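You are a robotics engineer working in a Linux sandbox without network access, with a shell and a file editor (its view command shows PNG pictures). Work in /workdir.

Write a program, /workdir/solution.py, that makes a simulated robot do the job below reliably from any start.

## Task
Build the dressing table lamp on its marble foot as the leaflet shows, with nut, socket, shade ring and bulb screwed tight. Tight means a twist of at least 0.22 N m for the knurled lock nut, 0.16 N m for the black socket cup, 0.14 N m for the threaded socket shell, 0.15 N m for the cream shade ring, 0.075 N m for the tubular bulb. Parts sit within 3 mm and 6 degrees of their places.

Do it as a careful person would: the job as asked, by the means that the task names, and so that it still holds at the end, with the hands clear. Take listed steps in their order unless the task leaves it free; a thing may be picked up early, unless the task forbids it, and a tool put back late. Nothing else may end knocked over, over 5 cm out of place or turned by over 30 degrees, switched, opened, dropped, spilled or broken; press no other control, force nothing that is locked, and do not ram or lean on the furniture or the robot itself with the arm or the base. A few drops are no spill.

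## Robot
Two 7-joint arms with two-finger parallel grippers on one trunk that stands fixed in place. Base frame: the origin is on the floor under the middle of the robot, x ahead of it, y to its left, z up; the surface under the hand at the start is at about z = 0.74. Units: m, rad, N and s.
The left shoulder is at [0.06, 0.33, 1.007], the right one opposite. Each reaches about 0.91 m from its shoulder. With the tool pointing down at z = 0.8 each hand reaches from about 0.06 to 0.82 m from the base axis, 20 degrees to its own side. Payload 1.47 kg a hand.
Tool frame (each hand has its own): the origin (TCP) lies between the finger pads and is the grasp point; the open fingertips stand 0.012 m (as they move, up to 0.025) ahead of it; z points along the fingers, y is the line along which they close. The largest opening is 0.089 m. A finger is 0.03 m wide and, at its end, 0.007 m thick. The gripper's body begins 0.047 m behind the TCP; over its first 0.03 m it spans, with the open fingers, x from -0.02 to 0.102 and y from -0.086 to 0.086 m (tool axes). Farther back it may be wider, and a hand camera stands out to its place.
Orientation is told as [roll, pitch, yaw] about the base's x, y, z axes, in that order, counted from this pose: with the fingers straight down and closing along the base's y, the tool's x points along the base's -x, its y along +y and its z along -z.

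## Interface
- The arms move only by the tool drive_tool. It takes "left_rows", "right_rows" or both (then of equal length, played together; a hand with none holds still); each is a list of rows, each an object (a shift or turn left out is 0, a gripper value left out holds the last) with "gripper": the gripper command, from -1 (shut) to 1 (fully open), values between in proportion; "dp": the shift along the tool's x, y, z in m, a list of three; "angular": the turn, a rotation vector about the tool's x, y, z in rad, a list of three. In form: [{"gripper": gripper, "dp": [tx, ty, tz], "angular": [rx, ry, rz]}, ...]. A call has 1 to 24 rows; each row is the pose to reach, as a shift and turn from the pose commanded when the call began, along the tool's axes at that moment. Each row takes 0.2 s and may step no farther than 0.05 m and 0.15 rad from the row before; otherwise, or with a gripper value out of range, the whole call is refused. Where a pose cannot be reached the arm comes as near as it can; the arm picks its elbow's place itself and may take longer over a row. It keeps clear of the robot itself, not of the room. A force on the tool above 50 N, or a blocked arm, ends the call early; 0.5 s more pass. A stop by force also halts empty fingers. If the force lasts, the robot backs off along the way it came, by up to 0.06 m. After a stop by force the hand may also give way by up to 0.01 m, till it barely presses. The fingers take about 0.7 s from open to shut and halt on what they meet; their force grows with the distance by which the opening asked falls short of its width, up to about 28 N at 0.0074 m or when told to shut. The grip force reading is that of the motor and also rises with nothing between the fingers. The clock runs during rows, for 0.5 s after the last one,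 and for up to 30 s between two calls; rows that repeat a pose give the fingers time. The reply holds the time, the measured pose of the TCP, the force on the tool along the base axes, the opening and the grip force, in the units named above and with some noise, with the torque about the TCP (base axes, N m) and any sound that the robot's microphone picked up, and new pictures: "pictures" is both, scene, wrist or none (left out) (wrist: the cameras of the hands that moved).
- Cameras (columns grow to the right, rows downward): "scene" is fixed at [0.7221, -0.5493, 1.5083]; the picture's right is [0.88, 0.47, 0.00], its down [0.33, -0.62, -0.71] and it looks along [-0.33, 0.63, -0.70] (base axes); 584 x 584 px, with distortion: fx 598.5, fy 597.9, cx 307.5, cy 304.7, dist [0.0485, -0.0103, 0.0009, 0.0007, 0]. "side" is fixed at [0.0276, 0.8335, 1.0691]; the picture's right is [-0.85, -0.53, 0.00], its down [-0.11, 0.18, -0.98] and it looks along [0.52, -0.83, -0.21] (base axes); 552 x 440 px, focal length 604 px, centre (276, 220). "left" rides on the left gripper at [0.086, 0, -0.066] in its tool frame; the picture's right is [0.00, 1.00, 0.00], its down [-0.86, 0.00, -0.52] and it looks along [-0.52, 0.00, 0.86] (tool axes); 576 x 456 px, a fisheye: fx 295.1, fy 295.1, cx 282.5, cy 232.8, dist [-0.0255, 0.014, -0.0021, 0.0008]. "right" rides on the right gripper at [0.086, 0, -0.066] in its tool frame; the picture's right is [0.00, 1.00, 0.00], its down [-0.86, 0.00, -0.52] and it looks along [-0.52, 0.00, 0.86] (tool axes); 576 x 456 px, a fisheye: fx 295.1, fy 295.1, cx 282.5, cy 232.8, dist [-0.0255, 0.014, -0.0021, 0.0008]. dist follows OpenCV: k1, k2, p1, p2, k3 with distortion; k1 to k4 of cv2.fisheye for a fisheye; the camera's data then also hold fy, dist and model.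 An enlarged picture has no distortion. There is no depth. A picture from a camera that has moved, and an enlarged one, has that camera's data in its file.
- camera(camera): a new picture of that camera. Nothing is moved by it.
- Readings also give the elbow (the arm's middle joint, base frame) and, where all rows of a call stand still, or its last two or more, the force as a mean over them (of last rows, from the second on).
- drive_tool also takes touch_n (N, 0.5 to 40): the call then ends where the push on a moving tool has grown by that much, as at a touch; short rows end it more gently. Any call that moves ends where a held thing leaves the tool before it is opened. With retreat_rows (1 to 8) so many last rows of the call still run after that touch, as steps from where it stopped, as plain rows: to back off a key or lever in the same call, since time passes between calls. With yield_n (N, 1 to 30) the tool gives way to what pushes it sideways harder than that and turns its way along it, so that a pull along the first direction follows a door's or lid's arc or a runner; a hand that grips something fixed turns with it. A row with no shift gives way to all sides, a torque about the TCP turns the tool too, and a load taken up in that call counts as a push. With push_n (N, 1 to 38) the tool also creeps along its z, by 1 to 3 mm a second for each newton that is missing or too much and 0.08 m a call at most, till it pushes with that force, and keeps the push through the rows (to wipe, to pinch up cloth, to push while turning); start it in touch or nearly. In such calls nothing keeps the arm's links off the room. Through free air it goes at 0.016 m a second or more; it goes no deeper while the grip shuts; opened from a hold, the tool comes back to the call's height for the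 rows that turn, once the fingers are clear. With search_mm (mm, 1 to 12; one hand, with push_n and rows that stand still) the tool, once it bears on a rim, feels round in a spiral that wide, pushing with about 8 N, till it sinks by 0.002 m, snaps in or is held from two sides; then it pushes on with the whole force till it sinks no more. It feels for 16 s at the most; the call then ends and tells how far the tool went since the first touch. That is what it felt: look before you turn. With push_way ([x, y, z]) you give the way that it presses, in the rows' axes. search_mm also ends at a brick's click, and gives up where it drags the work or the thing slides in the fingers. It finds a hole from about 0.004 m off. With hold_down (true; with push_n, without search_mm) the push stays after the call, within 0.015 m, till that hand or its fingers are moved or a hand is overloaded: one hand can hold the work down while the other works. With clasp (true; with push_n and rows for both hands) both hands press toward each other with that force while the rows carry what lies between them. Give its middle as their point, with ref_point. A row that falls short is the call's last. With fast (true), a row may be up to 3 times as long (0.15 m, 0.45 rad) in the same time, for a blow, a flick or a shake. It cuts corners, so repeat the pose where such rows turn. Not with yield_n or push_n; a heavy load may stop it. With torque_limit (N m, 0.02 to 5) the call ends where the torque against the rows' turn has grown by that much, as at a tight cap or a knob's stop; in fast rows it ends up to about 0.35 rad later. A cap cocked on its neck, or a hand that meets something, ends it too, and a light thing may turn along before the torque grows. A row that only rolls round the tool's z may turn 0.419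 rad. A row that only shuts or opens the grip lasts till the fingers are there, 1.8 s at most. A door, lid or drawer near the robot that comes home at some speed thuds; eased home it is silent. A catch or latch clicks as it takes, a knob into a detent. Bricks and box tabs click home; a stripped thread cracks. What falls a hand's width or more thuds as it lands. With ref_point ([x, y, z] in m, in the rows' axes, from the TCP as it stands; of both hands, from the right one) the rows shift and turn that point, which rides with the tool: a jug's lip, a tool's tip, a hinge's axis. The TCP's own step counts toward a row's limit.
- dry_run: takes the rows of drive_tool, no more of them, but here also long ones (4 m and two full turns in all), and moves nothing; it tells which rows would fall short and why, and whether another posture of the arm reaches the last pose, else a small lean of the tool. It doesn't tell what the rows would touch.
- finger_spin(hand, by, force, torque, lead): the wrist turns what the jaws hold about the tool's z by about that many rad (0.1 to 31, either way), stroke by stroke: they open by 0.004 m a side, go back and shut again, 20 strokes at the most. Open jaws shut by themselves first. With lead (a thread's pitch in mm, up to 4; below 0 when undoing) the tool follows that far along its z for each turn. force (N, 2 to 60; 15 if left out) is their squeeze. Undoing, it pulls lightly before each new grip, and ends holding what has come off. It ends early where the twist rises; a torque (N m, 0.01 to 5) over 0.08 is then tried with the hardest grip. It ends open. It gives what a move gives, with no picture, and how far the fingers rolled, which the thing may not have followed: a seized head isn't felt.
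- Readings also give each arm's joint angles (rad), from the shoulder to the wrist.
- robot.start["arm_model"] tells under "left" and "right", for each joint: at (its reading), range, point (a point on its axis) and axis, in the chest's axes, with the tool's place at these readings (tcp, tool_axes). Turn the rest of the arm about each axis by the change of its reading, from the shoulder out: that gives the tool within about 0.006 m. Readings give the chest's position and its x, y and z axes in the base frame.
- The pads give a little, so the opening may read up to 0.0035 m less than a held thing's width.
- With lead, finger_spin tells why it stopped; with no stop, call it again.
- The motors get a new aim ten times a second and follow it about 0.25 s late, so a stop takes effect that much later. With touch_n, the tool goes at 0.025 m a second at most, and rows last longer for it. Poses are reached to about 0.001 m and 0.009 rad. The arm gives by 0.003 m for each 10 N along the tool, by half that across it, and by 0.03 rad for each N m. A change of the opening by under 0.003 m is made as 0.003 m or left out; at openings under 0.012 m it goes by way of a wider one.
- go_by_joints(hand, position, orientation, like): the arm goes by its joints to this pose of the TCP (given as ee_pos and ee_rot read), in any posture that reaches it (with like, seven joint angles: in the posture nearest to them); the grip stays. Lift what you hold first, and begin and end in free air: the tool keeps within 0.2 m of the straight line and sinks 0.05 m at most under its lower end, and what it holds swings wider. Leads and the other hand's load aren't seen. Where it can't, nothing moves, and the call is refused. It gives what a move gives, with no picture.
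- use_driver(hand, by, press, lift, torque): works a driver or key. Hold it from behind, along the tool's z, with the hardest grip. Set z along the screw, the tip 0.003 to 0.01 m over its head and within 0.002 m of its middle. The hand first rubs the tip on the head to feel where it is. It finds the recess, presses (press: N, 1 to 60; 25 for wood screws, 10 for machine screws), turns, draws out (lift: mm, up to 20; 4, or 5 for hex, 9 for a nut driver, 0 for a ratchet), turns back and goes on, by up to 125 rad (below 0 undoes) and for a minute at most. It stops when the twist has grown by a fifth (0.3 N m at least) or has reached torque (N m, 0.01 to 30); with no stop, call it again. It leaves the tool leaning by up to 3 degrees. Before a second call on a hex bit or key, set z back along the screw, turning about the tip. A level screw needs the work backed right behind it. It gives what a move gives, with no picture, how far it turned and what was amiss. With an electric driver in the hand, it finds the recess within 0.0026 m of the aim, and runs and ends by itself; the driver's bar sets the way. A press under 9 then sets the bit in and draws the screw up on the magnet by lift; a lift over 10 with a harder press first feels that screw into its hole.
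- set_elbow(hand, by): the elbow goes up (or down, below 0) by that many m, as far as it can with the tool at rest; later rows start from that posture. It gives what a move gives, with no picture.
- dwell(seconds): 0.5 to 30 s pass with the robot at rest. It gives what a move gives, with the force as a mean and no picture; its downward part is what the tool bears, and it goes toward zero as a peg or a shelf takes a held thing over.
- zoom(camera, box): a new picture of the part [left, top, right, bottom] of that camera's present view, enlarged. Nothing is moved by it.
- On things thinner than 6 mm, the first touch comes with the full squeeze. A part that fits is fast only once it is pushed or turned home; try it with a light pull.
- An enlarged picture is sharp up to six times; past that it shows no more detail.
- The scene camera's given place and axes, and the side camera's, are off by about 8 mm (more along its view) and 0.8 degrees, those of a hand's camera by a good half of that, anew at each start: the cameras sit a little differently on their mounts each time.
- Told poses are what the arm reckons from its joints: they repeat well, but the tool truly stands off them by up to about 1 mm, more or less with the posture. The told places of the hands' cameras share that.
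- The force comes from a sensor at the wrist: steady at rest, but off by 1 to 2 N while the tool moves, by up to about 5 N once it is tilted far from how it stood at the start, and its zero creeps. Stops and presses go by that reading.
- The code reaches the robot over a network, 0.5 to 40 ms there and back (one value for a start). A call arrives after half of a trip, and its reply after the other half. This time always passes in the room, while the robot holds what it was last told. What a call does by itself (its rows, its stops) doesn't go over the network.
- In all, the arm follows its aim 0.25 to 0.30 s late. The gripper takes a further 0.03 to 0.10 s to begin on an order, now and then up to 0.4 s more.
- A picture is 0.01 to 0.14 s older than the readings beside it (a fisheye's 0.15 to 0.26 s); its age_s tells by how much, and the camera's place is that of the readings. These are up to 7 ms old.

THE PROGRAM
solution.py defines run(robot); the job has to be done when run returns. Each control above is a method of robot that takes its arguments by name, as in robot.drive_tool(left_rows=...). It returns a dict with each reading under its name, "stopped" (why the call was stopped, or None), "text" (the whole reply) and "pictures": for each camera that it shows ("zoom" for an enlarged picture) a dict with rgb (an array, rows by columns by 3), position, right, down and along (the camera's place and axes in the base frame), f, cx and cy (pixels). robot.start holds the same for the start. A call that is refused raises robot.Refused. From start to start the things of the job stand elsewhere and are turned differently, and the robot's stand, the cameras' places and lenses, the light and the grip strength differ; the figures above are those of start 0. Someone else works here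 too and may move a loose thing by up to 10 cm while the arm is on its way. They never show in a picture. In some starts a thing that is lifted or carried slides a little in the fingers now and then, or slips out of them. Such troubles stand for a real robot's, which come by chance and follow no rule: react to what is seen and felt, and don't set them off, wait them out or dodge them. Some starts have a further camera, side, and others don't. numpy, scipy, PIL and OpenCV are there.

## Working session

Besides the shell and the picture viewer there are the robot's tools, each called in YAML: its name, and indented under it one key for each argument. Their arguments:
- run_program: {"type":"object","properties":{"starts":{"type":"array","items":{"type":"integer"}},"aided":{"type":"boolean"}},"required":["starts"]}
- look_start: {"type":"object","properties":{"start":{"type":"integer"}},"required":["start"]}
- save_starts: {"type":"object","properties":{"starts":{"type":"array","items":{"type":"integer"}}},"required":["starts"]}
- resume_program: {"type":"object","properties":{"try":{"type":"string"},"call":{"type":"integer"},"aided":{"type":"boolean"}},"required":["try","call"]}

Start 0 reads:
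time_s: 0.0
left_ee_pos: [0.5477, 0.3396, 1.0057]
left_ee_rot: [0.0, -0.002, -0.002]
left_contact_force: [0.0, 0.0, 0.0]
left_ft_torque: [0.0, 0.0, 0.0]
left_finger_gap: 0.089
left_grip_force: 0.0
left_joint angles: [-1.794, -0.478, 1.536, 1.861, 0.494, 1.328, 2.749]
left_elbow: [0.1409, 0.2119, 1.268]
right_ee_pos: [0.3815, -0.0874, 1.0735]
right_ee_rot: [-0.002, 0.0, 0.003]
right_contact_force: [0.0, 0.0, 0.0]
right_ft_torque: [0.0, 0.0, 0.0]
right_finger_gap: 0.089
right_grip_force: 0.1
right_joint angles: [0.801, -0.26, -0.133, 2.002, -0.037, 1.398, -2.466]
right_elbow: [0.0481, -0.353, 1.3043]
chest position: [-0.0001, 0.0001, 1.0071]
chest axes: [[1.0, 0.0, 0.0], [0.0, 1.0, 0.0], [0.0, 0.0, 1.0]]
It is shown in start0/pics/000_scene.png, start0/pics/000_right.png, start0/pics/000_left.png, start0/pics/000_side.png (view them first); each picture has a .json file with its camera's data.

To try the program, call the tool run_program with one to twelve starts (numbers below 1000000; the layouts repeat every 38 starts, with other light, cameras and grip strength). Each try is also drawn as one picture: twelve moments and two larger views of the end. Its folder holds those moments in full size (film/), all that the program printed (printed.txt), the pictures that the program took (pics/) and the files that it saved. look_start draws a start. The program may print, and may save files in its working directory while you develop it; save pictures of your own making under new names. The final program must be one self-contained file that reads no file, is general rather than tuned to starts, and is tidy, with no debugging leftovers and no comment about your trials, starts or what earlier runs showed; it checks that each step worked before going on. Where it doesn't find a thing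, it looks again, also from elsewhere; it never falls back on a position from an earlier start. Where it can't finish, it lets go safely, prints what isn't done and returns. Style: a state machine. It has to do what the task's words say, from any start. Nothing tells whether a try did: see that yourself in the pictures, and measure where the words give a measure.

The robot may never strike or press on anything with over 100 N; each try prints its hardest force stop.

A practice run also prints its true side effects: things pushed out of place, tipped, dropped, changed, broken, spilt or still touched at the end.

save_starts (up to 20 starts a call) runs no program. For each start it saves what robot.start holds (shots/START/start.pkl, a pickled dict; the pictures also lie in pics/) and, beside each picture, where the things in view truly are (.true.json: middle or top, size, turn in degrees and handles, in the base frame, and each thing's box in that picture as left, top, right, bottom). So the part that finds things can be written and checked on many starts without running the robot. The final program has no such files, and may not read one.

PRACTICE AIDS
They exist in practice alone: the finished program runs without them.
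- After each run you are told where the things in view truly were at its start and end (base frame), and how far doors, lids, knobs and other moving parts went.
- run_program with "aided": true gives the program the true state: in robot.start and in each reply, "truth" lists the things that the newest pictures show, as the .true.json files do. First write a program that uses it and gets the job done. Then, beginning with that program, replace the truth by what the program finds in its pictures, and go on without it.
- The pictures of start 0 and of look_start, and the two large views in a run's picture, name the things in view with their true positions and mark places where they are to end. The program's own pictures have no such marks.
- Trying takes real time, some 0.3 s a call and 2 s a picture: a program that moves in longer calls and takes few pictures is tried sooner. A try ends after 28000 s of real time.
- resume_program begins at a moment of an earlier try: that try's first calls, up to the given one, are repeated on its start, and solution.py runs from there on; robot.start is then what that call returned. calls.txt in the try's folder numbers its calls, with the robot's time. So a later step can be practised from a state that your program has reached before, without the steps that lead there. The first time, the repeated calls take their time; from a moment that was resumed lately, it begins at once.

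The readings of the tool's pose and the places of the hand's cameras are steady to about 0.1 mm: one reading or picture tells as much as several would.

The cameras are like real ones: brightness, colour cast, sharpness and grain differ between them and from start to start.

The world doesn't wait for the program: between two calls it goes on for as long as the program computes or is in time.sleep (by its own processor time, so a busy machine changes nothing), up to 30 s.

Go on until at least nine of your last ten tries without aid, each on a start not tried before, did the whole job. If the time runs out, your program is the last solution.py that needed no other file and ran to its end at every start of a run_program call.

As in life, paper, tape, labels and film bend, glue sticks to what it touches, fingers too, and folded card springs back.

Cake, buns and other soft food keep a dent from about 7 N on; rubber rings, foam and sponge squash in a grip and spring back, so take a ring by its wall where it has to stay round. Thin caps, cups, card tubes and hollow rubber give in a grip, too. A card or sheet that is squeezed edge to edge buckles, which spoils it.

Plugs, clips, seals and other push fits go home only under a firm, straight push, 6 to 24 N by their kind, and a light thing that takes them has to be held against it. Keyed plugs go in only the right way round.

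```bash
cd /workdir; ls -laR . | head -60; nproc; free -g; python3 -c "import cv2, numpy, scipy; print(cv2.__version__, numpy.__version__, scipy.__version__)"
```

```text
.:
total 16
drwxr-xr-x  4 agent agent 4096 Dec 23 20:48 .
drwxr-xr-x 22 root  root  4096 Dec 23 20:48 ..
drwxr-xr-x  2 agent agent 4096 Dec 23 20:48 pics
drwxr-xr-x  3 agent agent 4096 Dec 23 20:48 start0

./pics:
total 8
drwxr-xr-x 2 agent agent 4096 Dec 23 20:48 .
drwxr-xr-x 4 agent agent 4096 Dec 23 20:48 ..

./start0:
total 12
drwxr-xr-x 3 agent agent 4096 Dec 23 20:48 .
drwxr-xr-x 4 agent agent 4096 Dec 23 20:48 ..
drwxr-xr-x 2 agent agent 4096 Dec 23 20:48 pics

./start0/pics:
total 1652
drwxr-xr-x 2 agent agent   4096 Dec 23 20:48 .
drwxr-xr-x 3 agent agent   4096 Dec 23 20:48 ..
-rw-r--r-- 1 agent agent    270 Jan  1  1970 000_left.json
-rw-r--r-- 1 agent agent 343129 Jan  1  1970 000_left.png
-rw-r--r-- 1 agent agent    273 Jan  1  1970 000_right.json
-rw-r--r-- 1 agent agent 370333 Jan  1  1970 000_right.png
-rw-r--r-- 1 agent agent    275 Jan  1  1970 000_scene.json
-rw-r--r-- 1 agent agent 536314 Jan  1  1970 000_scene.png
-rw-r--r-- 1 agent agent    198 Jan  1  1970 000_side.json
-rw-r--r-- 1 agent agent 413537 Jan  1  1970 000_side.png
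2
               total        used        free      shared  buff/cache   available
Mem:               3           0           3           0           0           3
Swap:              0           0           0
4.12.0 2.3.5 1.16.1
```

View /workdir/start0/pics/000_scene.png

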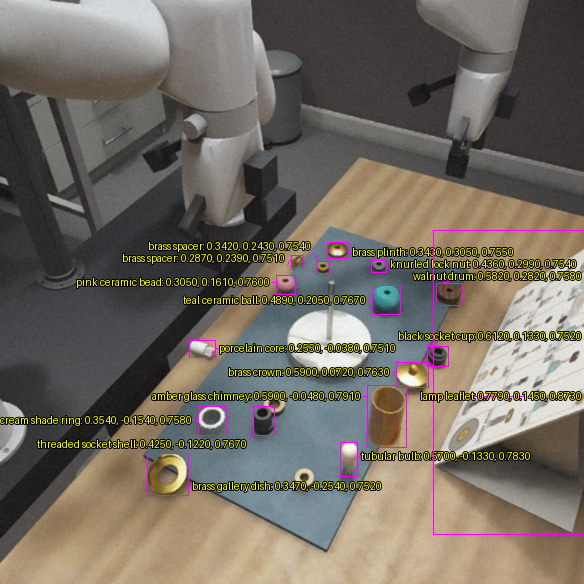

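View /workdir/start0/pics/000_right.png

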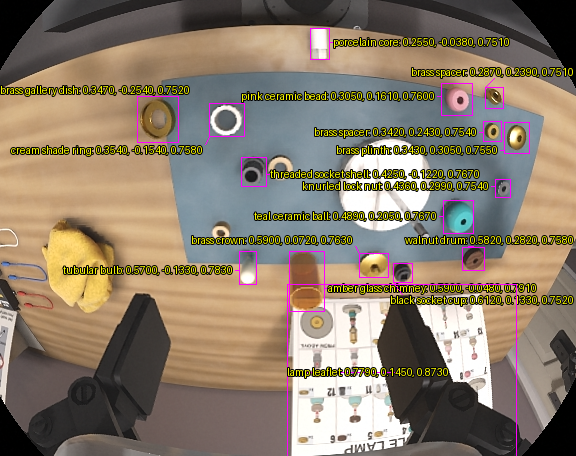

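View /workdir/start0/pics/000_left.png

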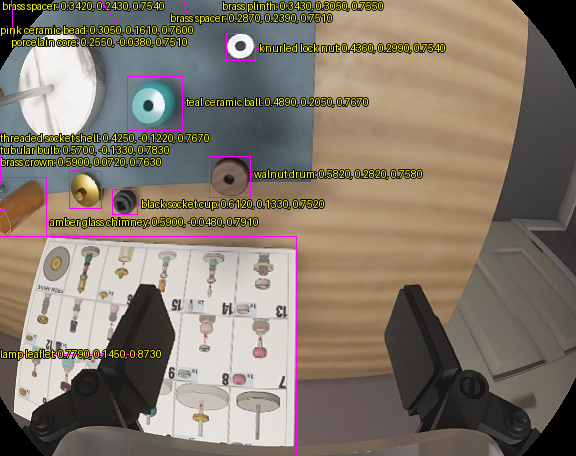

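View /workdir/start0/pics/000_side.png

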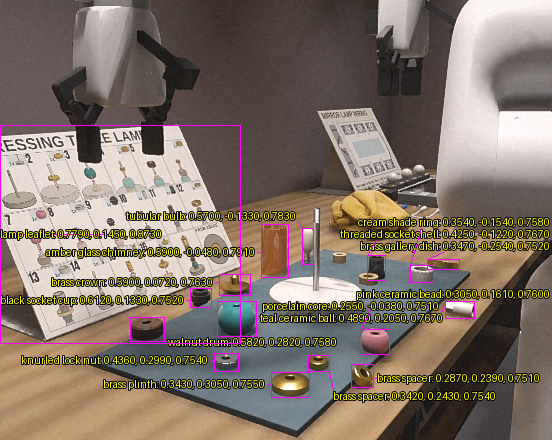

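save_starts:
  starts: [0,1,2,3,4,5,6,7,8,9,10,11,12,13,14,15,16,17,18,19]

```text
shots/0: start.pkl, pics/000_scene.true.json, pics/000_right.true.json, pics/000_left.true.json, pics/000_side.true.json
shots/1: start.pkl, pics/000_scene.true.json, pics/000_right.true.json, pics/000_left.true.json, pics/000_side.true.json
shots/2: start.pkl, pics/000_scene.true.json, pics/000_right.true.json, pics/000_left.true.json, pics/000_side.true.json
shots/3: start.pkl, pics/000_scene.true.json, pics/000_right.true.json, pics/000_left.true.json, pics/000_side.true.json
shots/4: start.pkl, pics/000_scene.true.json, pics/000_right.true.json, pics/000_left.true.json, pics/000_side.true.json
shots/5: start.pkl, pics/000_scene.true.json, pics/000_right.true.json, pics/000_left.true.json, pics/000_side.true.json
shots/6: start.pkl, pics/000_scene.true.json, pics/000_right.true.json, pics/000_left.true.json, pics/000_side.true.json
shots/7: start.pkl, pics/000_scene.true.json, pics/000_right.true.json, pics/000_left.true.json, pics/000_side.true.json
shots/8: start.pkl, pics/000_scene.true.json, pics/000_right.true.json, pics/000_left.true.json, pics/000_side.true.json
shots/9: start.pkl, pics/000_scene.true.json, pics/000_right.true.json, pics/000_left.true.json, pics/000_side.true.json
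shots/10: start.pkl, pics/000_scene.true.json, pics/000_right.true.json, pics/000_left.true.json, pics/000_side.true.json
shots/11: start.pkl, pics/000_scene.true.json, pics/000_right.true.json, pics/000_left.true.json, pics/000_side.true.json
shots/12: start.pkl, pics/000_scene.true.json, pics/000_right.true.json, pics/000_left.true.json, pics/000_side.true.json
shots/13: start.pkl, pics/000_scene.true.json, pics/000_right.true.json, pics/000_left.true.json, pics/000_side.true.json
shots/14: start.pkl, pics/000_scene.true.json, pics/000_right.true.json, pics/000_left.true.json, pics/000_side.true.json
shots/15: start.pkl, pics/000_scene.true.json, pics/000_right.true.json, pics/000_left.true.json, pics/000_side.true.json
shots/16: start.pkl, pics/000_scene.true.json, pics/000_right.true.json, pics/000_left.true.json, pics/000_side.true.json
shots/17: start.pkl, pics/000_scene.true.json, pics/000_right.true.json, pics/000_left.true.json, pics/000_side.true.json
shots/18: start.pkl, pics/000_scene.true.json, pics/000_right.true.json, pics/000_left.true.json, pics/000_side.true.json
shots/19: start.pkl, pics/000_scene.true.json, pics/000_right.true.json, pics/000_left.true.json, pics/000_side.true.json
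```

```bash
cd /workdir; cat start0/pics/*.json; ls -R shots | head -30
```

```text
{"position": [0.4614, 0.3406, 1.072], "right": [0.0018, 1.0, 0.0007], "down": [0.8558, -0.002, 0.5172], "along": [0.5172, -0.0003, -0.8558], "f": 295.1, "cx": 282.5, "cy": 232.8, "fy": 295.1, "dist": [-0.0255, 0.014, -0.0021, 0.0008], "model": "fisheye", "age_s": 0.186}{"position": [0.2951, -0.0879, 1.1399], "right": [-0.0031, 1.0, -0.002], "down": [0.8563, 0.0036, 0.5165], "along": [0.5166, -0.0001, -0.8563], "f": 295.1, "cx": 282.5, "cy": 232.8, "fy": 295.1, "dist": [-0.0255, 0.014, -0.0021, 0.0008], "model": "fisheye", "age_s": 0.195}{"position": [0.7221, -0.5493, 1.5083], "right": [0.884, 0.4675, 0.0], "down": [0.3281, -0.6204, -0.7124], "along": [-0.3331, 0.6298, -0.7018], "f": 598.5, "cx": 307.5, "cy": 304.7, "fy": 597.9, "dist": [0.0485, -0.0103, 0.0009, 0.0007, 0], "model": "radial", "age_s": 0.103}{"position": [0.0276, 0.8335, 1.0691], "right": [-0.8452, -0.5344, 0.0], "down": [-0.1141, 0.1804, -0.977], "along": [0.5221, -0.8258, -0.2134], "f": 604.4, "cx": 276.0, "cy": 220.0, "age_s": 0.092}shots:
0
1
10
11
12
13
14
15
16
17
18
19
2
3
4
5
6
7
8
9

shots/0:
pics
start.pkl

shots/0/pics:
000_left.json
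000_left.png
000_left.true.json
```

```bash
cd /workdir; cat shots/0/pics/000_scene.true.json; echo; python3 -c "
import pickle
d=pickle.load(open('shots/0/start.pkl','rb'))
for k,v in d.items():
    if k=='pictures':
        for c,p in v.items(): print(c,{a:(b if a!='rgb' else b.shape) for a,b in p.items()})
    else: print(k,':',v)
"
```

```text
{"time_s": 0.0, "things": [{"name": "brass plinth", "centre": [0.343, 0.305, 0.755], "size": [0.042, 0.042, 0.012], "yaw": -90.0, "tilt": 0, "foot_top_z": [0.749, 0.761], "box": [327, 242, 348, 258]}, {"name": "teal ceramic ball", "centre": [0.489, 0.205, 0.767], "size": [0.052, 0.052, 0.036], "yaw": 116.0, "tilt": 0, "foot_top_z": [0.749, 0.785], "box": [372, 285, 400, 314]}, {"name": "brass spacer", "centre": [0.342, 0.243, 0.754], "size": [0.025, 0.025, 0.01], "yaw": 88.0, "tilt": 0, "foot_top_z": [0.749, 0.759], "box": [317, 261, 329, 273]}, {"name": "walnut drum", "centre": [0.582, 0.282, 0.758], "size": [0.044, 0.044, 0.018], "yaw": 157.0, "tilt": 0, "foot_top_z": [0.749, 0.767], "box": [436, 283, 462, 305]}, {"name": "brass spacer", "centre": [0.287, 0.239, 0.751], "size": [0.025, 0.025, 0.01], "yaw": -28.0, "tilt": 36, "foot_top_z": [0.737, 0.764], "box": [291, 255, 303, 267]}, {"name": "pink ceramic bead", "centre": [0.305, 0.161, 0.76], "size": [0.036, 0.036, 0.022], "yaw": 177.0, "tilt": 0, "foot_top_z": [0.749, 0.771], "box": [276, 275, 295, 294]}, {"name": "porcelain core", "centre": [0.255, -0.038, 0.751], "size": [0.021, 0.021, 0.04], "yaw": -87.0, "tilt": 90, "foot_top_z": [0.736, 0.765], "box": [189, 340, 215, 357]}, {"name": "brass gallery dish", "centre": [0.347, -0.254, 0.752], "size": [0.056, 0.056, 0.01], "yaw": -149.0, "tilt": 14, "foot_top_z": [0.737, 0.766], "box": [147, 453, 188, 495]}, {"name": "amber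 glass chimney", "centre": [0.59, -0.048, 0.791], "size": [0.048, 0.048, 0.085], "yaw": -172.0, "tilt": 0, "foot_top_z": [0.749, 0.834], "box": [367, 385, 406, 447]}, {"name": "brass crown", "centre": [0.59, 0.072, 0.763], "size": [0.05, 0.05, 0.028], "yaw": 180.0, "tilt": 0, "foot_top_z": [0.749, 0.777], "box": [396, 362, 428, 387]}, {"name": "knurled lock nut", "centre": [0.436, 0.299, 0.754], "size": [0.028, 0.028, 0.01], "yaw": -92.0, "tilt": 0, "foot_top_z": [0.749, 0.759], "box": [371, 260, 386, 272]}, {"name": "black socket cup", "centre": [0.612, 0.133, 0.752], "size": [0.032, 0.032, 0.024], "yaw": -84.0, "tilt": 0, "foot_top_z": [0.74, 0.764], "box": [427, 346, 448, 366]}, {"name": "threaded socket shell", "centre": [0.425, -0.122, 0.767], "size": [0.032, 0.032, 0.036], "yaw": -90.0, "tilt": 0, "foot_top_z": [0.749, 0.785], "box": [253, 406, 274, 435]}, {"name": "cream shade ring", "centre": [0.354, -0.154, 0.758], "size": [0.04, 0.04, 0.019], "yaw": 175.0, "tilt": 0, "foot_top_z": [0.749, 0.768], "box": [198, 406, 226, 435]}, {"name": "tubular bulb", "centre": [0.57, -0.133, 0.783], "size": [0.022, 0.022, 0.068], "yaw": -132.0, "tilt": 0, "foot_top_z": [0.749, 0.817], "box": [340, 442, 357, 476]}, {"name": "lamp leaflet", "centre": [0.779, 0.145, 0.873], "size": [0.42, 0.193, 0.265], "yaw": -92.0, "tilt": 0, "foot_top_z": [0.74, 1.005], "box": [433, 230, 618, 534]}]}
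stopped : None
text : time_s: 0.0
left_ee_pos: [0.5477, 0.3396, 1.0057]
left_ee_rot: [0.0, -0.002, -0.002]
left_contact_force: [0.0, 0.0, 0.0]
left_ft_torque: [0.0, 0.0, 0.0]
left_finger_gap: 0.089
left_grip_force: 0.0
left_joint angles: [-1.794, -0.478, 1.536, 1.861, 0.494, 1.328, 2.749]
left_elbow: [0.1409, 0.2119, 1.268]
right_ee_pos: [0.3815, -0.0874, 1.0735]
right_ee_rot: [-0.002, 0.0, 0.003]
right_contact_force: [0.0, 0.0, 0.0]
right_ft_torque: [0.0, 0.0, 0.0]
right_finger_gap: 0.089
right_grip_force: 0.1
right_joint angles: [0.801, -0.26, -0.133, 2.002, -0.037, 1.398, -2.466]
right_elbow: [0.0481, -0.353, 1.3043]
chest position: [-0.0001, 0.0001, 1.0071]
chest axes: [[1.0, 0.0, 0.0], [0.0, 1.0, 0.0], [0.0, 0.0, 1.0]]
time_s : 0.0
left_ee_pos : [0.5477, 0.3396, 1.0057]
left_ee_rot : [0.0, -0.002, -0.002]
left_contact_force : [0.0, 0.0, 0.0]
left_ft_torque : [0.0, 0.0, 0.0]
left_finger_gap : 0.089
left_grip_force : 0.0
left_joint angles : [-1.794, -0.478, 1.536, 1.861, 0.494, 1.328, 2.749]
left_elbow : [0.1409, 0.2119, 1.268]
right_ee_pos : [0.3815, -0.0874, 1.0735]
right_ee_rot : [-0.002, 0.0, 0.003]
right_contact_force : [0.0, 0.0, 0.0]
right_ft_torque : [0.0, 0.0, 0.0]
right_finger_gap : 0.089
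right_grip_force : 0.1
right_joint angles : [0.801, -0.26, -0.133, 2.002, -0.037, 1.398, -2.466]
right_elbow : [0.0481, -0.353, 1.3043]
chest position : [-0.0001, 0.0001, 1.0071]
chest axes : [[1.0, 0.0, 0.0], [0.0, 1.0, 0.0], [0.0, 0.0, 1.0]]
scene {'position': array([ 0.7221, -0.5493,  1.5083]), 'right': array([0.884 , 0.4675, 0.    ]), 'down': array([ 0.3281, -0.6204, -0.7124]), 'along': array([-0.3331,  0.6298, -0.7018]), 'f': 598.5, 'cx': 307.5, 'cy': 304.7, 'fy': 597.9, 'dist': array([ 0.0485, -0.0103,  0.0009,  0.0007,  0.    ]), 'model': 'radial', 'age_s': 0.103, 'rgb': (584, 584, 3)}
right {'position': array([ 0.2951, -0.0879,  1.1399]), 'right': array([-0.0031,  1.    , -0.002 ]), 'down': array([0.8563, 0.0036, 0.5165]), 'along': array([ 5.166e-01, -1.000e-04, -8.563e-01]), 'f': 295.1, 'cx': 282.5, 'cy': 232.8, 'fy': 295.1, 'dist': array([-0.0255,  0.014 , -0.0021,  0.0008]), 'model': 'fisheye', 'age_s': 0.195, 'rgb': (456, 576, 3)}
left {'position': array([0.4614, 0.3406, 1.072 ]), 'right': array([1.8e-03, 1.0e+00, 7.0e-04]), 'down': array([ 0.8558, -0.002 ,  0.5172]), 'along': array([ 5.172e-01, -3.000e-04, -8.558e-01]), 'f': 295.1, 'cx': 282.5, 'cy': 232.8, 'fy': 295.1, 'dist': array([-0.0255,  0.014 , -0.0021,  0.0008]), 'model': 'fisheye', 'age_s': 0.186, 'rgb': (456, 576, 3)}
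side {'position': array([0.0276, 0.8335, 1.0691]), 'right': array([-0.8452, -0.5344,  0.    ]), 'down': array([-0.1141,  0.1804, -0.977 ]), 'along': array([ 0.5221, -0.8258, -0.2134]), 'f': 604.4, 'cx': 276.0, 'cy': 220.0, 'age_s': 0.092, 'rgb': (440, 552, 3)}
arm_model : {'left': {'at': [-1.79402, -0.47892, 1.53519, 1.86139, 0.49393, 1.32872, 2.74924], 'range': [[-3.05433, 3.05433], [-2.02458, 2.05949], [-3.05433, 3.05433], [-0.05236, 3.15905], [-3.05433, 3.05433], [-1.65806, 3.10669], [-3.05433, 3.05433]], 'point': [[0.06, 0.33, 0.0], [0.06, 0.33, 0.0], [0.0899, 0.1983, 0.26], [0.1407, 0.2116, 0.2609], [0.4772, 0.3105, 0.2455], [0.4772, 0.3105, 0.2455], [0.5476, 0.3396, 0.1485]], 'axis': [[0.0, 0.0, -1.0], [-0.9752, -0.2213, 0.0], [-0.102, 0.4493, -0.8875], [-0.2309, 0.8571, 0.4605], [-0.8979, -0.3701, 0.2386], [-0.3811, 0.9246, 0.0001], [-0.0011, -0.0005, 1.0]], 'slides': [False, False, False, False, False, False, False], 'tcp': [0.5478, 0.3396, -0.0012], 'tool_axes': [[-1.0, 0.0014, -0.0011], [0.0014, 1.0, 0.0005], [0.0011, 0.0005, -1.0]]}, 'right': {'at': [0.80058, -0.25936, -0.13177, 2.00259, -0.03613, 1.39749, -2.46545], 'range': [[-3.05433, 3.05433], [-2.02458, 2.05949], [-3.05433, 3.05433], [-0.05236, 3.15905], [-3.05433, 3.05433], [-1.65806, 3.10669], [-3.05433, 3.05433]], 'point': [[0.06, -0.33, 0.0], [0.06, -0.33, 0.0], [0.0077, -0.3839, 0.2832], [0.0477, -0.3526, 0.2965], [0.3222, -0.1344, 0.3134], [0.3222, -0.1344, 0.3134], [0.3814, -0.0868, 0.2163]], 'axis': [[0.0, 0.0, 1.0], [-0.7178, 0.6962, 0.0], [-0.1785, -0.1841, 0.9666], [-0.6232, 0.7814, 0.0337], [0.7663, 0.6186, -0.1736], [-0.6284, 0.7779, -0.0019], [0.0003, -0.0023, -1.0]], 'slides': [False, False, False, False, False, False, False], 'tcp': [0.3814, -0.0872, 0.0665], 'tool_axes': [[-1.0, -0.0034,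 -0.0003], [-0.0034, 1.0, -0.0023], [0.0003, -0.0023, -1.0]]}}
```

```bash
cd /workdir; mkdir -p dev; cat > dev/mont.py <<'E'
import sys, cv2, numpy as np
def mont(files, cols, out, scale=1.0):
    ims=[cv2.imread(f) for f in files]
    h=max(i.shape[0] for i in ims); w=max(i.shape[1] for i in ims)
    rows=(len(ims)+cols-1)//cols
    M=np.zeros((rows*h,cols*w,3),np.uint8)
    for k,i in enumerate(ims):
        M[k//cols*h:k//cols*h+i.shape[0],k%cols*w:k%cols*w+i.shape[1]]=i
        cv2.putText(M,files[k][-34:],(k%cols*w+3,k//cols*h+14),cv2.FONT_HERSHEY_SIMPLEX,0.45,(0,255,0),1)
    if scale!=1: M=cv2.resize(M,None,fx=scale,fy=scale,interpolation=cv2.INTER_AREA)
    cv2.imwrite(out,M)
if __name__=='__main__':
    mont(sys.argv[4:],int(sys.argv[1]),sys.argv[3],float(sys.argv[2]))
E
python3 dev/mont.py 3 1 dev/m1.png shots/{0,1,2,3,4,5}/pics/000_scene.png
```

```text
(no output)
```

View /workdir/dev/m1.png

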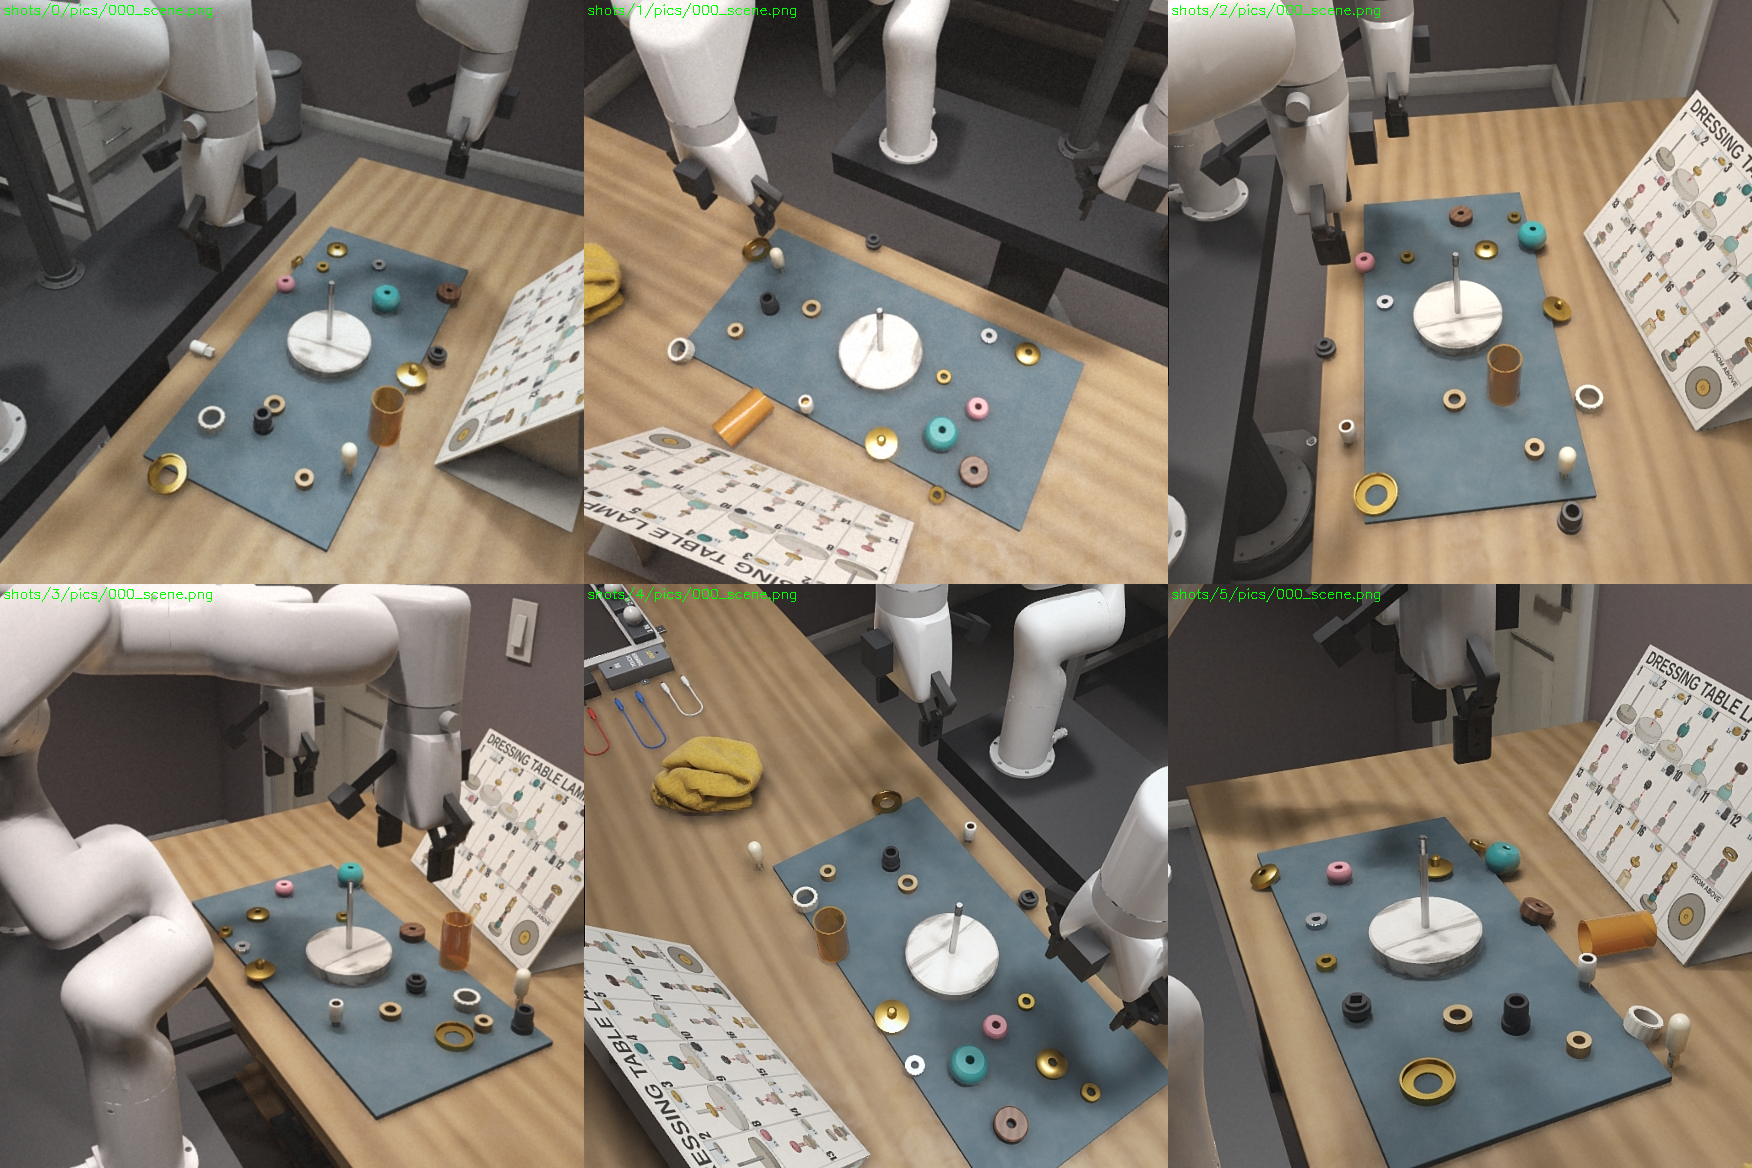

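save_starts:
  starts: [20,21,22,23,24,25,26,27,28,29,30,31,32,33,34,35,36,37,38,39]

```text
shots/20: start.pkl, pics/000_scene.true.json, pics/000_right.true.json, pics/000_left.true.json, pics/000_side.true.json
shots/21: start.pkl, pics/000_scene.true.json, pics/000_right.true.json, pics/000_left.true.json, pics/000_side.true.json
shots/22: start.pkl, pics/000_scene.true.json, pics/000_right.true.json, pics/000_left.true.json, pics/000_side.true.json
shots/23: start.pkl, pics/000_scene.true.json, pics/000_right.true.json, pics/000_left.true.json, pics/000_side.true.json
shots/24: start.pkl, pics/000_scene.true.json, pics/000_right.true.json, pics/000_left.true.json, pics/000_side.true.json
shots/25: start.pkl, pics/000_scene.true.json, pics/000_right.true.json, pics/000_left.true.json, pics/000_side.true.json
shots/26: start.pkl, pics/000_scene.true.json, pics/000_right.true.json, pics/000_left.true.json, pics/000_side.true.json
shots/27: start.pkl, pics/000_scene.true.json, pics/000_right.true.json, pics/000_left.true.json, pics/000_side.true.json
shots/28: start.pkl, pics/000_scene.true.json, pics/000_right.true.json, pics/000_left.true.json, pics/000_side.true.json
shots/29: start.pkl, pics/000_scene.true.json, pics/000_right.true.json, pics/000_left.true.json, pics/000_side.true.json
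shots/30: start.pkl, pics/000_scene.true.json, pics/000_right.true.json, pics/000_left.true.json, pics/000_side.true.json
shots/31: start.pkl, pics/000_scene.true.json, pics/000_right.true.json, pics/000_left.true.json, pics/000_side.true.json
shots/32: start.pkl, pics/000_scene.true.json, pics/000_right.true.json, pics/000_left.true.json, pics/000_side.true.json
shots/33: start.pkl, pics/000_scene.true.json, pics/000_right.true.json, pics/000_left.true.json, pics/000_side.true.json
shots/34: start.pkl, pics/000_scene.true.json, pics/000_right.true.json, pics/000_left.true.json, pics/000_side.true.json
shots/35: start.pkl, pics/000_scene.true.json, pics/000_right.true.json, pics/000_left.true.json, pics/000_side.true.json
shots/36: start.pkl, pics/000_scene.true.json, pics/000_right.true.json, pics/000_left.true.json, pics/000_side.true.json
shots/37: start.pkl, pics/000_scene.true.json, pics/000_right.true.json, pics/000_left.true.json, pics/000_side.true.json
shots/38: start.pkl, pics/000_scene.true.json, pics/000_right.true.json, pics/000_left.true.json, pics/000_side.true.json
shots/39: start.pkl, pics/000_scene.true.json, pics/000_right.true.json, pics/000_left.true.json, pics/000_side.true.json
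```

```bash
cd /workdir; cat > dev/stats.py <<'E'
import json,glob,pickle,collections
import numpy as np
def truth(s):
    out={}
    for f in sorted(glob.glob(f'/workdir/shots/{s}/pics/*.true.json')):
        for t in json.load(open(f))['things']:
            out[(t['name'],tuple(t['centre']))]=t
    return list(out.values())
if __name__=='__main__':
    by=collections.defaultdict(list)
    for s in range(40):
        T=truth(s)
        d=pickle.load(open(f'/workdir/shots/{s}/start.pkl','rb'))
        print(s,len(T),list(d['pictures']),d['left_ee_pos'],d['right_ee_pos'],d['chest position'], [ (t['name'].split()[-1],t['tilt']) for t in T if t['tilt']>2])
        for t in T: by[t['name']].append(t)
    for n,L in by.items():
        c=np.array([t['centre'] for t in L])
        print(n,len(L),c.min(0),c.max(0),set(tuple(t['size']) for t in L))
E
python3 dev/stats.py
```

```text
0 16 ['scene', 'right', 'left', 'side'] [0.5477, 0.3396, 1.0057] [0.3815, -0.0874, 1.0735] [-0.0001, 0.0001, 1.0071] [('spacer', 36), ('core', 90), ('dish', 14)]
1 16 ['scene', 'right', 'left', 'side'] [0.3722, 0.121, 1.0696] [0.5549, -0.3508, 1.0168] [0.0001, 0.0001, 1.007] [('spacer', 25), ('dish', 18), ('chimney', 90), ('cup', 180), ('ring', 21)]
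2 16 ['scene', 'right', 'left', 'side'] [0.4274, 0.1767, 1.0038] [0.3582, -0.1575, 1.0865] [0.0001, 0.0, 1.0072] [('crown', 19), ('cup', 180)]
3 16 ['scene', 'right', 'left', 'side'] [0.4598, 0.0526, 1.0292] [0.4055, -0.3536, 1.0912] [0.0, -0.0001, 1.0069] []
4 16 ['scene', 'right', 'left', 'side'] [0.4323, 0.1656, 1.0063] [0.407, -0.2202, 1.0782] [0.0, -0.0001, 1.007] [('dish', 12)]
5 16 ['scene', 'right', 'left', 'side'] [0.4562, 0.2775, 1.0338] [0.3659, -0.139, 1.0953] [0.0, -0.0001, 1.0069] [('plinth', 24), ('ball', 17), ('drum', 26), ('spacer', 28), ('chimney', 90), ('ring', 18)]
6 16 ['scene', 'right', 'left', 'side'] [0.3877, 0.0553, 1.0611] [0.42, -0.3298, 1.0662] [-0.0001, -0.0001, 1.007] [('cup', 180), ('shell', 96)]
7 16 ['scene', 'right', 'left', 'side'] [0.4728, 0.1368, 1.047] [0.4212, -0.1916, 1.0568] [-0.0, -0.0, 1.0071] [('ball', 17), ('spacer', 51), ('dish', 19), ('crown', 16)]
8 16 ['scene', 'right', 'left', 'side'] [0.3588, 0.157, 1.1007] [0.4404, -0.1403, 1.0125] [0.0002, 0.0001, 1.007] [('spacer', 38), ('bead', 23)]
9 16 ['scene', 'right', 'left', 'side'] [0.3959, 0.2397, 1.0835] [0.4418, -0.1384, 1.0273] [0.0001, 0.0, 1.007] []
10 16 ['scene', 'right', 'left', 'side'] [0.4194, 0.1966, 1.0351] [0.4289, -0.1748, 1.0214] [-0.0001, 0.0002, 1.0072] [('spacer', 36), ('cup', 180)]
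11 16 ['scene', 'right', 'left', 'side'] [0.3795, 0.0983, 1.0999] [0.4279, -0.1763, 1.054] [0.0001, 0.0, 1.0071] [('ball', 21), ('crown', 28)]
12 16 ['scene', 'right', 'left', 'side'] [0.4235, 0.1873, 1.0845] [0.4244, -0.1844, 1.0609] [-0.0002, -0.0001, 1.0069] [('spacer', 36), ('dish', 14), ('crown', 27), ('ring', 21)]
13 16 ['scene', 'right', 'left', 'side'] [0.4207, 0.1935, 1.067] [0.5024, -0.2504, 1.0059] [-0.0001, -0.0, 1.007] [('drum', 18)]
14 16 ['scene', 'right', 'left', 'side'] [0.4546, 0.0878, 1.0089] [0.5581, -0.3512, 1.0402] [0.0002, -0.0002, 1.0069] [('core', 90), ('cup', 180)]
15 16 ['scene', 'right', 'left', 'side'] [0.3722, 0.2748, 1.1003] [0.3694, -0.1316, 1.0832] [-0.0001, -0.0002, 1.0068] [('bead', 23), ('ring', 20)]
16 16 ['scene', 'right', 'left', 'side'] [0.4439, 0.1306, 1.0546] [0.3988, -0.2343, 1.0919] [0.0001, -0.0001, 1.0071] [('spacer', 51), ('crown', 16), ('cup', 180), ('ring', 16)]
17 16 ['scene', 'right', 'left', 'side'] [0.4509, 0.1032, 1.0307] [0.4306, -0.2744, 1.0474] [-0.0, 0.0001, 1.0069] [('spacer', 45), ('dish', 10), ('crown', 22)]
18 16 ['scene', 'right', 'left', 'side'] [0.3498, 0.1778, 1.0999] [0.4194, -0.1951, 1.0467] [-0.0, 0.0001, 1.007] [('drum', 23), ('core', 90)]
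19 16 ['scene', 'right', 'left', 'side'] [0.4315, 0.1663, 1.0204] [0.3682, -0.1332, 1.0743] [-0.0, 0.0001, 1.0071] [('drum', 22), ('crown', 23)]
20 16 ['scene', 'right', 'left', 'side'] [0.3955, 0.2403, 1.053] [0.383, -0.0814, 1.0833] [-0.0, -0.0002, 1.0072] [('plinth', 20), ('ball', 24), ('chimney', 90), ('crown', 29), ('nut', 20)]
21 16 ['scene', 'right', 'left', 'side'] [0.4623, 0.023, 1.0668] [0.4043, -0.3492, 1.0323] [0.0001, 0.0001, 1.007] [('crown', 21)]
22 16 ['scene', 'right', 'left', 'side'] [0.3969, 0.2382, 1.0907] [0.4522, -0.0976, 1.0251] [0.0, -0.0, 1.0071] [('drum', 16), ('spacer', 51), ('chimney', 90), ('nut', 38), ('cup', 180), ('ring', 24)]
23 16 ['scene', 'right', 'left', 'side'] [0.4319, 0.2467, 1.0811] [0.3649, -0.1416, 1.0957] [-0.0, -0.0001, 1.0072] [('ball', 18), ('spacer', 48), ('chimney', 90)]
24 16 ['scene', 'right', 'left', 'side'] [0.4478, 0.1172, 1.0237] [0.4278, -0.3195, 1.0274] [0.0001, -0.0, 1.007] [('core', 90), ('chimney', 90), ('ring', 18)]
25 16 ['scene', 'right', 'left', 'side'] [0.3976, 0.237, 1.0734] [0.3791, -0.0986, 1.0612] [-0.0001, -0.0, 1.007] [('ball', 25)]
26 16 ['scene', 'right', 'left', 'side'] [0.3894, 0.2498, 1.1049] [0.3828, -0.082, 1.0754] [0.0001, 0.0, 1.0068] [('drum', 26), ('bead', 180), ('ring', 21)]
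27 16 ['scene', 'right', 'left', 'side'] [0.4544, 0.087, 1.0382] [0.4159, -0.2032, 1.0204] [0.0001, 0.0, 1.0071] [('plinth', 21), ('spacer', 35), ('bead', 30), ('ring', 19)]
28 16 ['scene', 'right', 'left', 'side'] [0.4562, 0.0767, 1.0252] [0.4307, -0.2873, 1.0068] [-0.0001, 0.0, 1.0069] [('chimney', 90), ('crown', 23)]
29 16 ['scene', 'right', 'left', 'side'] [0.4066, 0.2215, 1.0267] [0.4872, -0.063, 1.032] [-0.0001, -0.0002, 1.007] []
30 16 ['scene', 'right', 'left', 'side'] [0.3867, 0.0612, 1.0774] [0.4122, -0.2095, 1.0545] [-0.0001, -0.0001, 1.0069] [('drum', 25), ('dish', 14)]
31 16 ['scene', 'right', 'left', 'side'] [0.4164, 0.2022, 1.0587] [0.4553, -0.083, 1.0351] [-0.0001, -0.0, 1.007] [('crown', 16), ('shell', 18), ('ring', 20)]
32 16 ['scene', 'right', 'left', 'side'] [0.4217, 0.1905, 1.0847] [0.4328, -0.1643, 1.0751] [0.0001, -0.0001, 1.0068] [('crown', 26), ('ring', 15)]
33 16 ['scene', 'right', 'left', 'side'] [0.416, 0.3348, 1.0516] [0.3832, -0.0807, 1.0868] [0.0001, 0.0001, 1.007] [('spacer', 33), ('chimney', 90), ('crown', 20)]
34 16 ['scene', 'right', 'left', 'side'] [0.5062, 0.3796, 1.0426] [0.4622, -0.0287, 1.0647] [0.0001, 0.0001, 1.007] [('spacer', 47), ('ring', 21)]
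35 16 ['scene', 'right', 'left', 'side'] [0.3608, 0.152, 1.1002] [0.3795, -0.0961, 1.0753] [-0.0002, -0.0001, 1.007] [('bead', 30), ('crown', 20)]
36 16 ['scene', 'right', 'left', 'side'] [0.3735, 0.1185, 1.0887] [0.3893, -0.2513, 1.0486] [0.0, 0.0001, 1.007] [('spacer', 36), ('nut', 37), ('shell', 17)]
37 16 ['scene', 'right', 'left', 'side'] [0.4517, 0.1012, 0.9948] [0.3869, -0.2543, 1.1054] [0.0001, 0.0, 1.0071] [('chimney', 90)]
38 16 ['scene', 'right', 'left', 'side'] [0.4494, 0.3186, 1.0146] [0.5464, -0.0682, 1.0412] [0.0001, 0.0001, 1.0068] [('spacer', 36), ('core', 90), ('dish', 14)]
39 16 ['scene', 'right', 'left', 'side'] [0.4509, 0.1031, 1.0312] [0.4207, -0.2756, 1.1028] [0.0001, -0.0002, 1.0073] [('spacer', 25), ('dish', 18), ('chimney', 90), ('cup', 180), ('ring', 21)]
brass plinth 40 [ 0.24  -0.034  0.753] [0.699 0.32  0.755] {(0.042, 0.042, 0.012)}
teal ceramic ball 40 [ 0.252 -0.051  0.763] [0.703 0.328 0.767] {(0.052, 0.052, 0.036)}
brass spacer 80 [ 0.237 -0.136  0.745] [0.704 0.329 0.754] {(0.025, 0.025, 0.01)}
walnut drum 40 [ 0.282 -0.076  0.754] [0.705 0.31  0.758] {(0.044, 0.044, 0.018)}
pink ceramic bead 40 [ 0.254 -0.069  0.751] [0.702 0.277 0.76 ] {(0.036, 0.036, 0.022)}
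porcelain core 40 [ 0.211 -0.281  0.75 ] [0.683 0.108 0.769] {(0.021, 0.021, 0.04)}
brass gallery dish 40 [ 0.286 -0.447  0.745] [ 0.637 -0.144  0.754] {(0.056, 0.056, 0.01)}
amber glass chimney 40 [ 0.313 -0.27   0.763] [0.746 0.088 0.791] {(0.048, 0.048, 0.085)}
brass crown 40 [ 0.247 -0.105  0.758] [0.704 0.277 0.763] {(0.05, 0.05, 0.028)}
knurled lock nut 40 [ 0.245 -0.129  0.749] [0.647 0.299 0.754] {(0.028, 0.028, 0.01)}
black socket cup 40 [ 0.189 -0.265  0.752] [0.698 0.304 0.761] {(0.032, 0.032, 0.024)}
threaded socket shell 40 [ 0.263 -0.465  0.754] [ 0.694 -0.113  0.767] {(0.032, 0.032, 0.036)}
cream shade ring 40 [ 0.266 -0.435  0.749] [ 0.695 -0.092  0.758] {(0.04, 0.04, 0.019)}
tubular bulb 40 [ 0.26  -0.462  0.774] [ 0.731 -0.113  0.783] {(0.022, 0.022, 0.068)}
lamp leaflet 2 [ 0.696 -0.034  0.873] [0.779 0.145 0.873] {(0.42, 0.193, 0.265)}
marble lamp foot 38 [ 0.393 -0.135  0.825] [0.543 0.065 0.825] {(0.14, 0.14, 0.153)}
```

```bash
cd /workdir; cat > solution.py <<'E'
import os, sys, numpy as np, cv2
def run(robot):
    print(os.getcwd(), sys.version, os.listdir('.'), os.path.exists('/workdir/dev/mont.py'), os.cpu_count())
    print([a for a in dir(robot) if not a.startswith('_')])
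    print(robot.start.keys())
    r=robot.zoom(camera='side', box=[0,120,240,345])
    print(r['text'])
    print({k:(v if k!='rgb' else v.shape) for k,v in r['pictures']['zoom'].items()})
    r=robot.zoom(camera='left', box=[0,230,300,456])
    print({k:(v if k!='rgb' else v.shape) for k,v in r['pictures']['zoom'].items()})
    r=robot.zoom(camera='right', box=[220,140,300,200])
    print({k:(v if k!='rgb' else v.shape) for k,v in r['pictures']['zoom'].items()})
    r=robot.go_by_joints(hand='left',position=[0.55,0.14,1.0],orientation=[0,-0.5,0])
    print(r['text'])
    r=robot.camera(camera='left')
    r=robot.zoom(camera='left', box=[100,50,476,350])
E
```

```text
(no output)
```

run_program:
  starts: [0]
  aided: true

```text
start 0: the program ran to its end; ended at 2 s after 6 calls; force stops 0; side effects: none; picture: runs/003_start0/film.png
truly, at the start (base frame, m): brass plinth middle [0.343, 0.305, 0.755], turned -90.0 degrees; teal ceramic ball middle [0.489, 0.205, 0.767], turned 116.0 degrees; brass spacer middle [0.342, 0.243, 0.754], turned 88.0 degrees; walnut drum middle [0.582, 0.282, 0.758], turned 157.0 degrees; brass spacer middle [0.287, 0.239, 0.751], turned -28.0 degrees; pink ceramic bead middle [0.305, 0.161, 0.76], turned 177.0 degrees; porcelain core middle [0.255, -0.038, 0.751], turned -87.0 degrees; brass gallery dish middle [0.347, -0.254, 0.752], turned -149.0 degrees; amber glass chimney middle [0.59, -0.048, 0.791], turned -172.0 degrees; brass crown middle [0.59, 0.072, 0.763], turned 180.0 degrees; knurled lock nut middle [0.436, 0.299, 0.754], turned -92.0 degrees; black socket cup middle [0.612, 0.133, 0.752], turned -84.0 degrees; threaded socket shell middle [0.425, -0.122, 0.767], turned -90.0 degrees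; cream shade ring middle [0.354, -0.154, 0.758], turned 175.0 degrees; tubular bulb middle [0.57, -0.133, 0.783], turned -132.0 degrees; lamp leaflet middle [0.779, 0.145, 0.873], turned -92.0 degrees
truly, at the end (base frame, m): brass plinth middle [0.343, 0.305, 0.755], turned -90.0 degrees; teal ceramic ball middle [0.489, 0.205, 0.767], turned 116.0 degrees; brass spacer middle [0.342, 0.243, 0.754], turned 88.0 degrees; walnut drum middle [0.582, 0.282, 0.758], turned 157.0 degrees; brass spacer middle [0.287, 0.239, 0.751], turned -28.0 degrees; pink ceramic bead middle [0.305, 0.161, 0.76], turned 177.0 degrees; porcelain core middle [0.255, -0.038, 0.751], turned -87.0 degrees; brass gallery dish middle [0.347, -0.254, 0.752], turned -149.0 degrees; amber glass chimney middle [0.59, -0.048, 0.791], turned -172.0 degrees; brass crown middle [0.59, 0.072, 0.763], turned 180.0 degrees; knurled lock nut middle [0.436, 0.299, 0.754], turned -92.0 degrees; black socket cup middle [0.612, 0.133, 0.752], turned -84.0 degrees; threaded socket shell middle [0.425, -0.122, 0.767], turned -90.0 degrees; cream shade ring middle [0.354, -0.154, 0.758], turned 175.0 degrees; tubular bulb middle [0.57, -0.133, 0.783], turned -132.0 degrees; marble lamp foot middle [0.443, 0.065, 0.825], turned -90.0 degrees
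/workdir/runs/003_start0 3.13.15 (main, Aug  5 2026, 12:25:43) [GCC 15.3.0] ['.link', 'solution.py', 'printed.txt', 'pics'] True 2
['Refused', 'start']
dict_keys(['stopped', 'text', 'time_s', 'left_ee_pos', 'left_ee_rot', 'left_contact_force', 'left_ft_torque', 'left_finger_gap', 'left_grip_force', 'left_joint angles', 'left_elbow', 'right_ee_pos', 'right_ee_rot', 'right_contact_force', 'right_ft_torque', 'right_finger_gap', 'right_grip_force', 'right_joint angles', 'right_elbow', 'chest position', 'chest axes', 'truth', 'pictures', 'arm_model'])
1.96 times; it has an f, cx and cy of its own
{'position': array([0.0276, 0.8335, 1.0691]), 'right': array([-0.8452, -0.5344,  0.    ]), 'down': array([-0.1141,  0.1804, -0.977 ]), 'along': array([ 0.5221, -0.8258, -0.2134]), 'f': 1182.0, 'cx': 539.7, 'cy': 195.6, 'age_s': 0.109, 'rgb': (440, 552, 3)}
{'position': array([0.4614, 0.3406, 1.072 ]), 'right': array([1.8e-03, 1.0e+00, 5.0e-04]), 'down': array([ 0.8559, -0.0018,  0.5171]), 'along': array([ 5.171e-01, -5.000e-04, -8.559e-01]), 'f': 259.4, 'cx': 556.2, 'cy': 19.4, 'age_s': 0.199, 'rgb': (576, 576, 3)}
{'position': array([ 0.295 , -0.088 ,  1.1398]), 'right': array([-0.0035,  1.    , -0.0024]), 'down': array([0.8563, 0.0043, 0.5165]), 'along': array([ 5.165e-01, -2.000e-04, -8.563e-01]), 'f': 2020.7, 'cx': 451.2, 'cy': 735.6, 'age_s': 0.205, 'rgb': (576, 576, 3)}
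time_s: 2.2
left_ee_pos: [0.5496, 0.1398, 1.0002]
left_ee_rot: [-0.002, -0.499, 0.002]
left_contact_force: [0.0, 0.1, 0.1]
left_ft_torque: [-0.01, 0.03, 0.02]
left_finger_gap: 0.089
left_grip_force: 0.1
left_joint angles: [-1.431, -1.58, 1.086, 2.136, 1.527, 1.532, 2.707]
left_elbow: [0.0649, 0.033, 1.029]
right_ee_pos: [0.3814, -0.0875, 1.0734]
right_ee_rot: [-0.002, 0.0, 0.003]
right_contact_force: [-0.2, -0.1, 0.2]
right_ft_torque: [0.01, -0.02, 0.0]
right_finger_gap: 0.089
right_grip_force: 0.1
right_joint angles: [0.801, -0.26, -0.133, 2.004, -0.037, 1.398, -2.466]
right_elbow: [0.0481, -0.353, 1.3043]
chest position: [-0.0001, 0.0001, 1.0071]
chest axes: [[1.0, 0.0, 0.0], [0.0, 1.0, 0.0], [0.0, 0.0, 1.0]]
```

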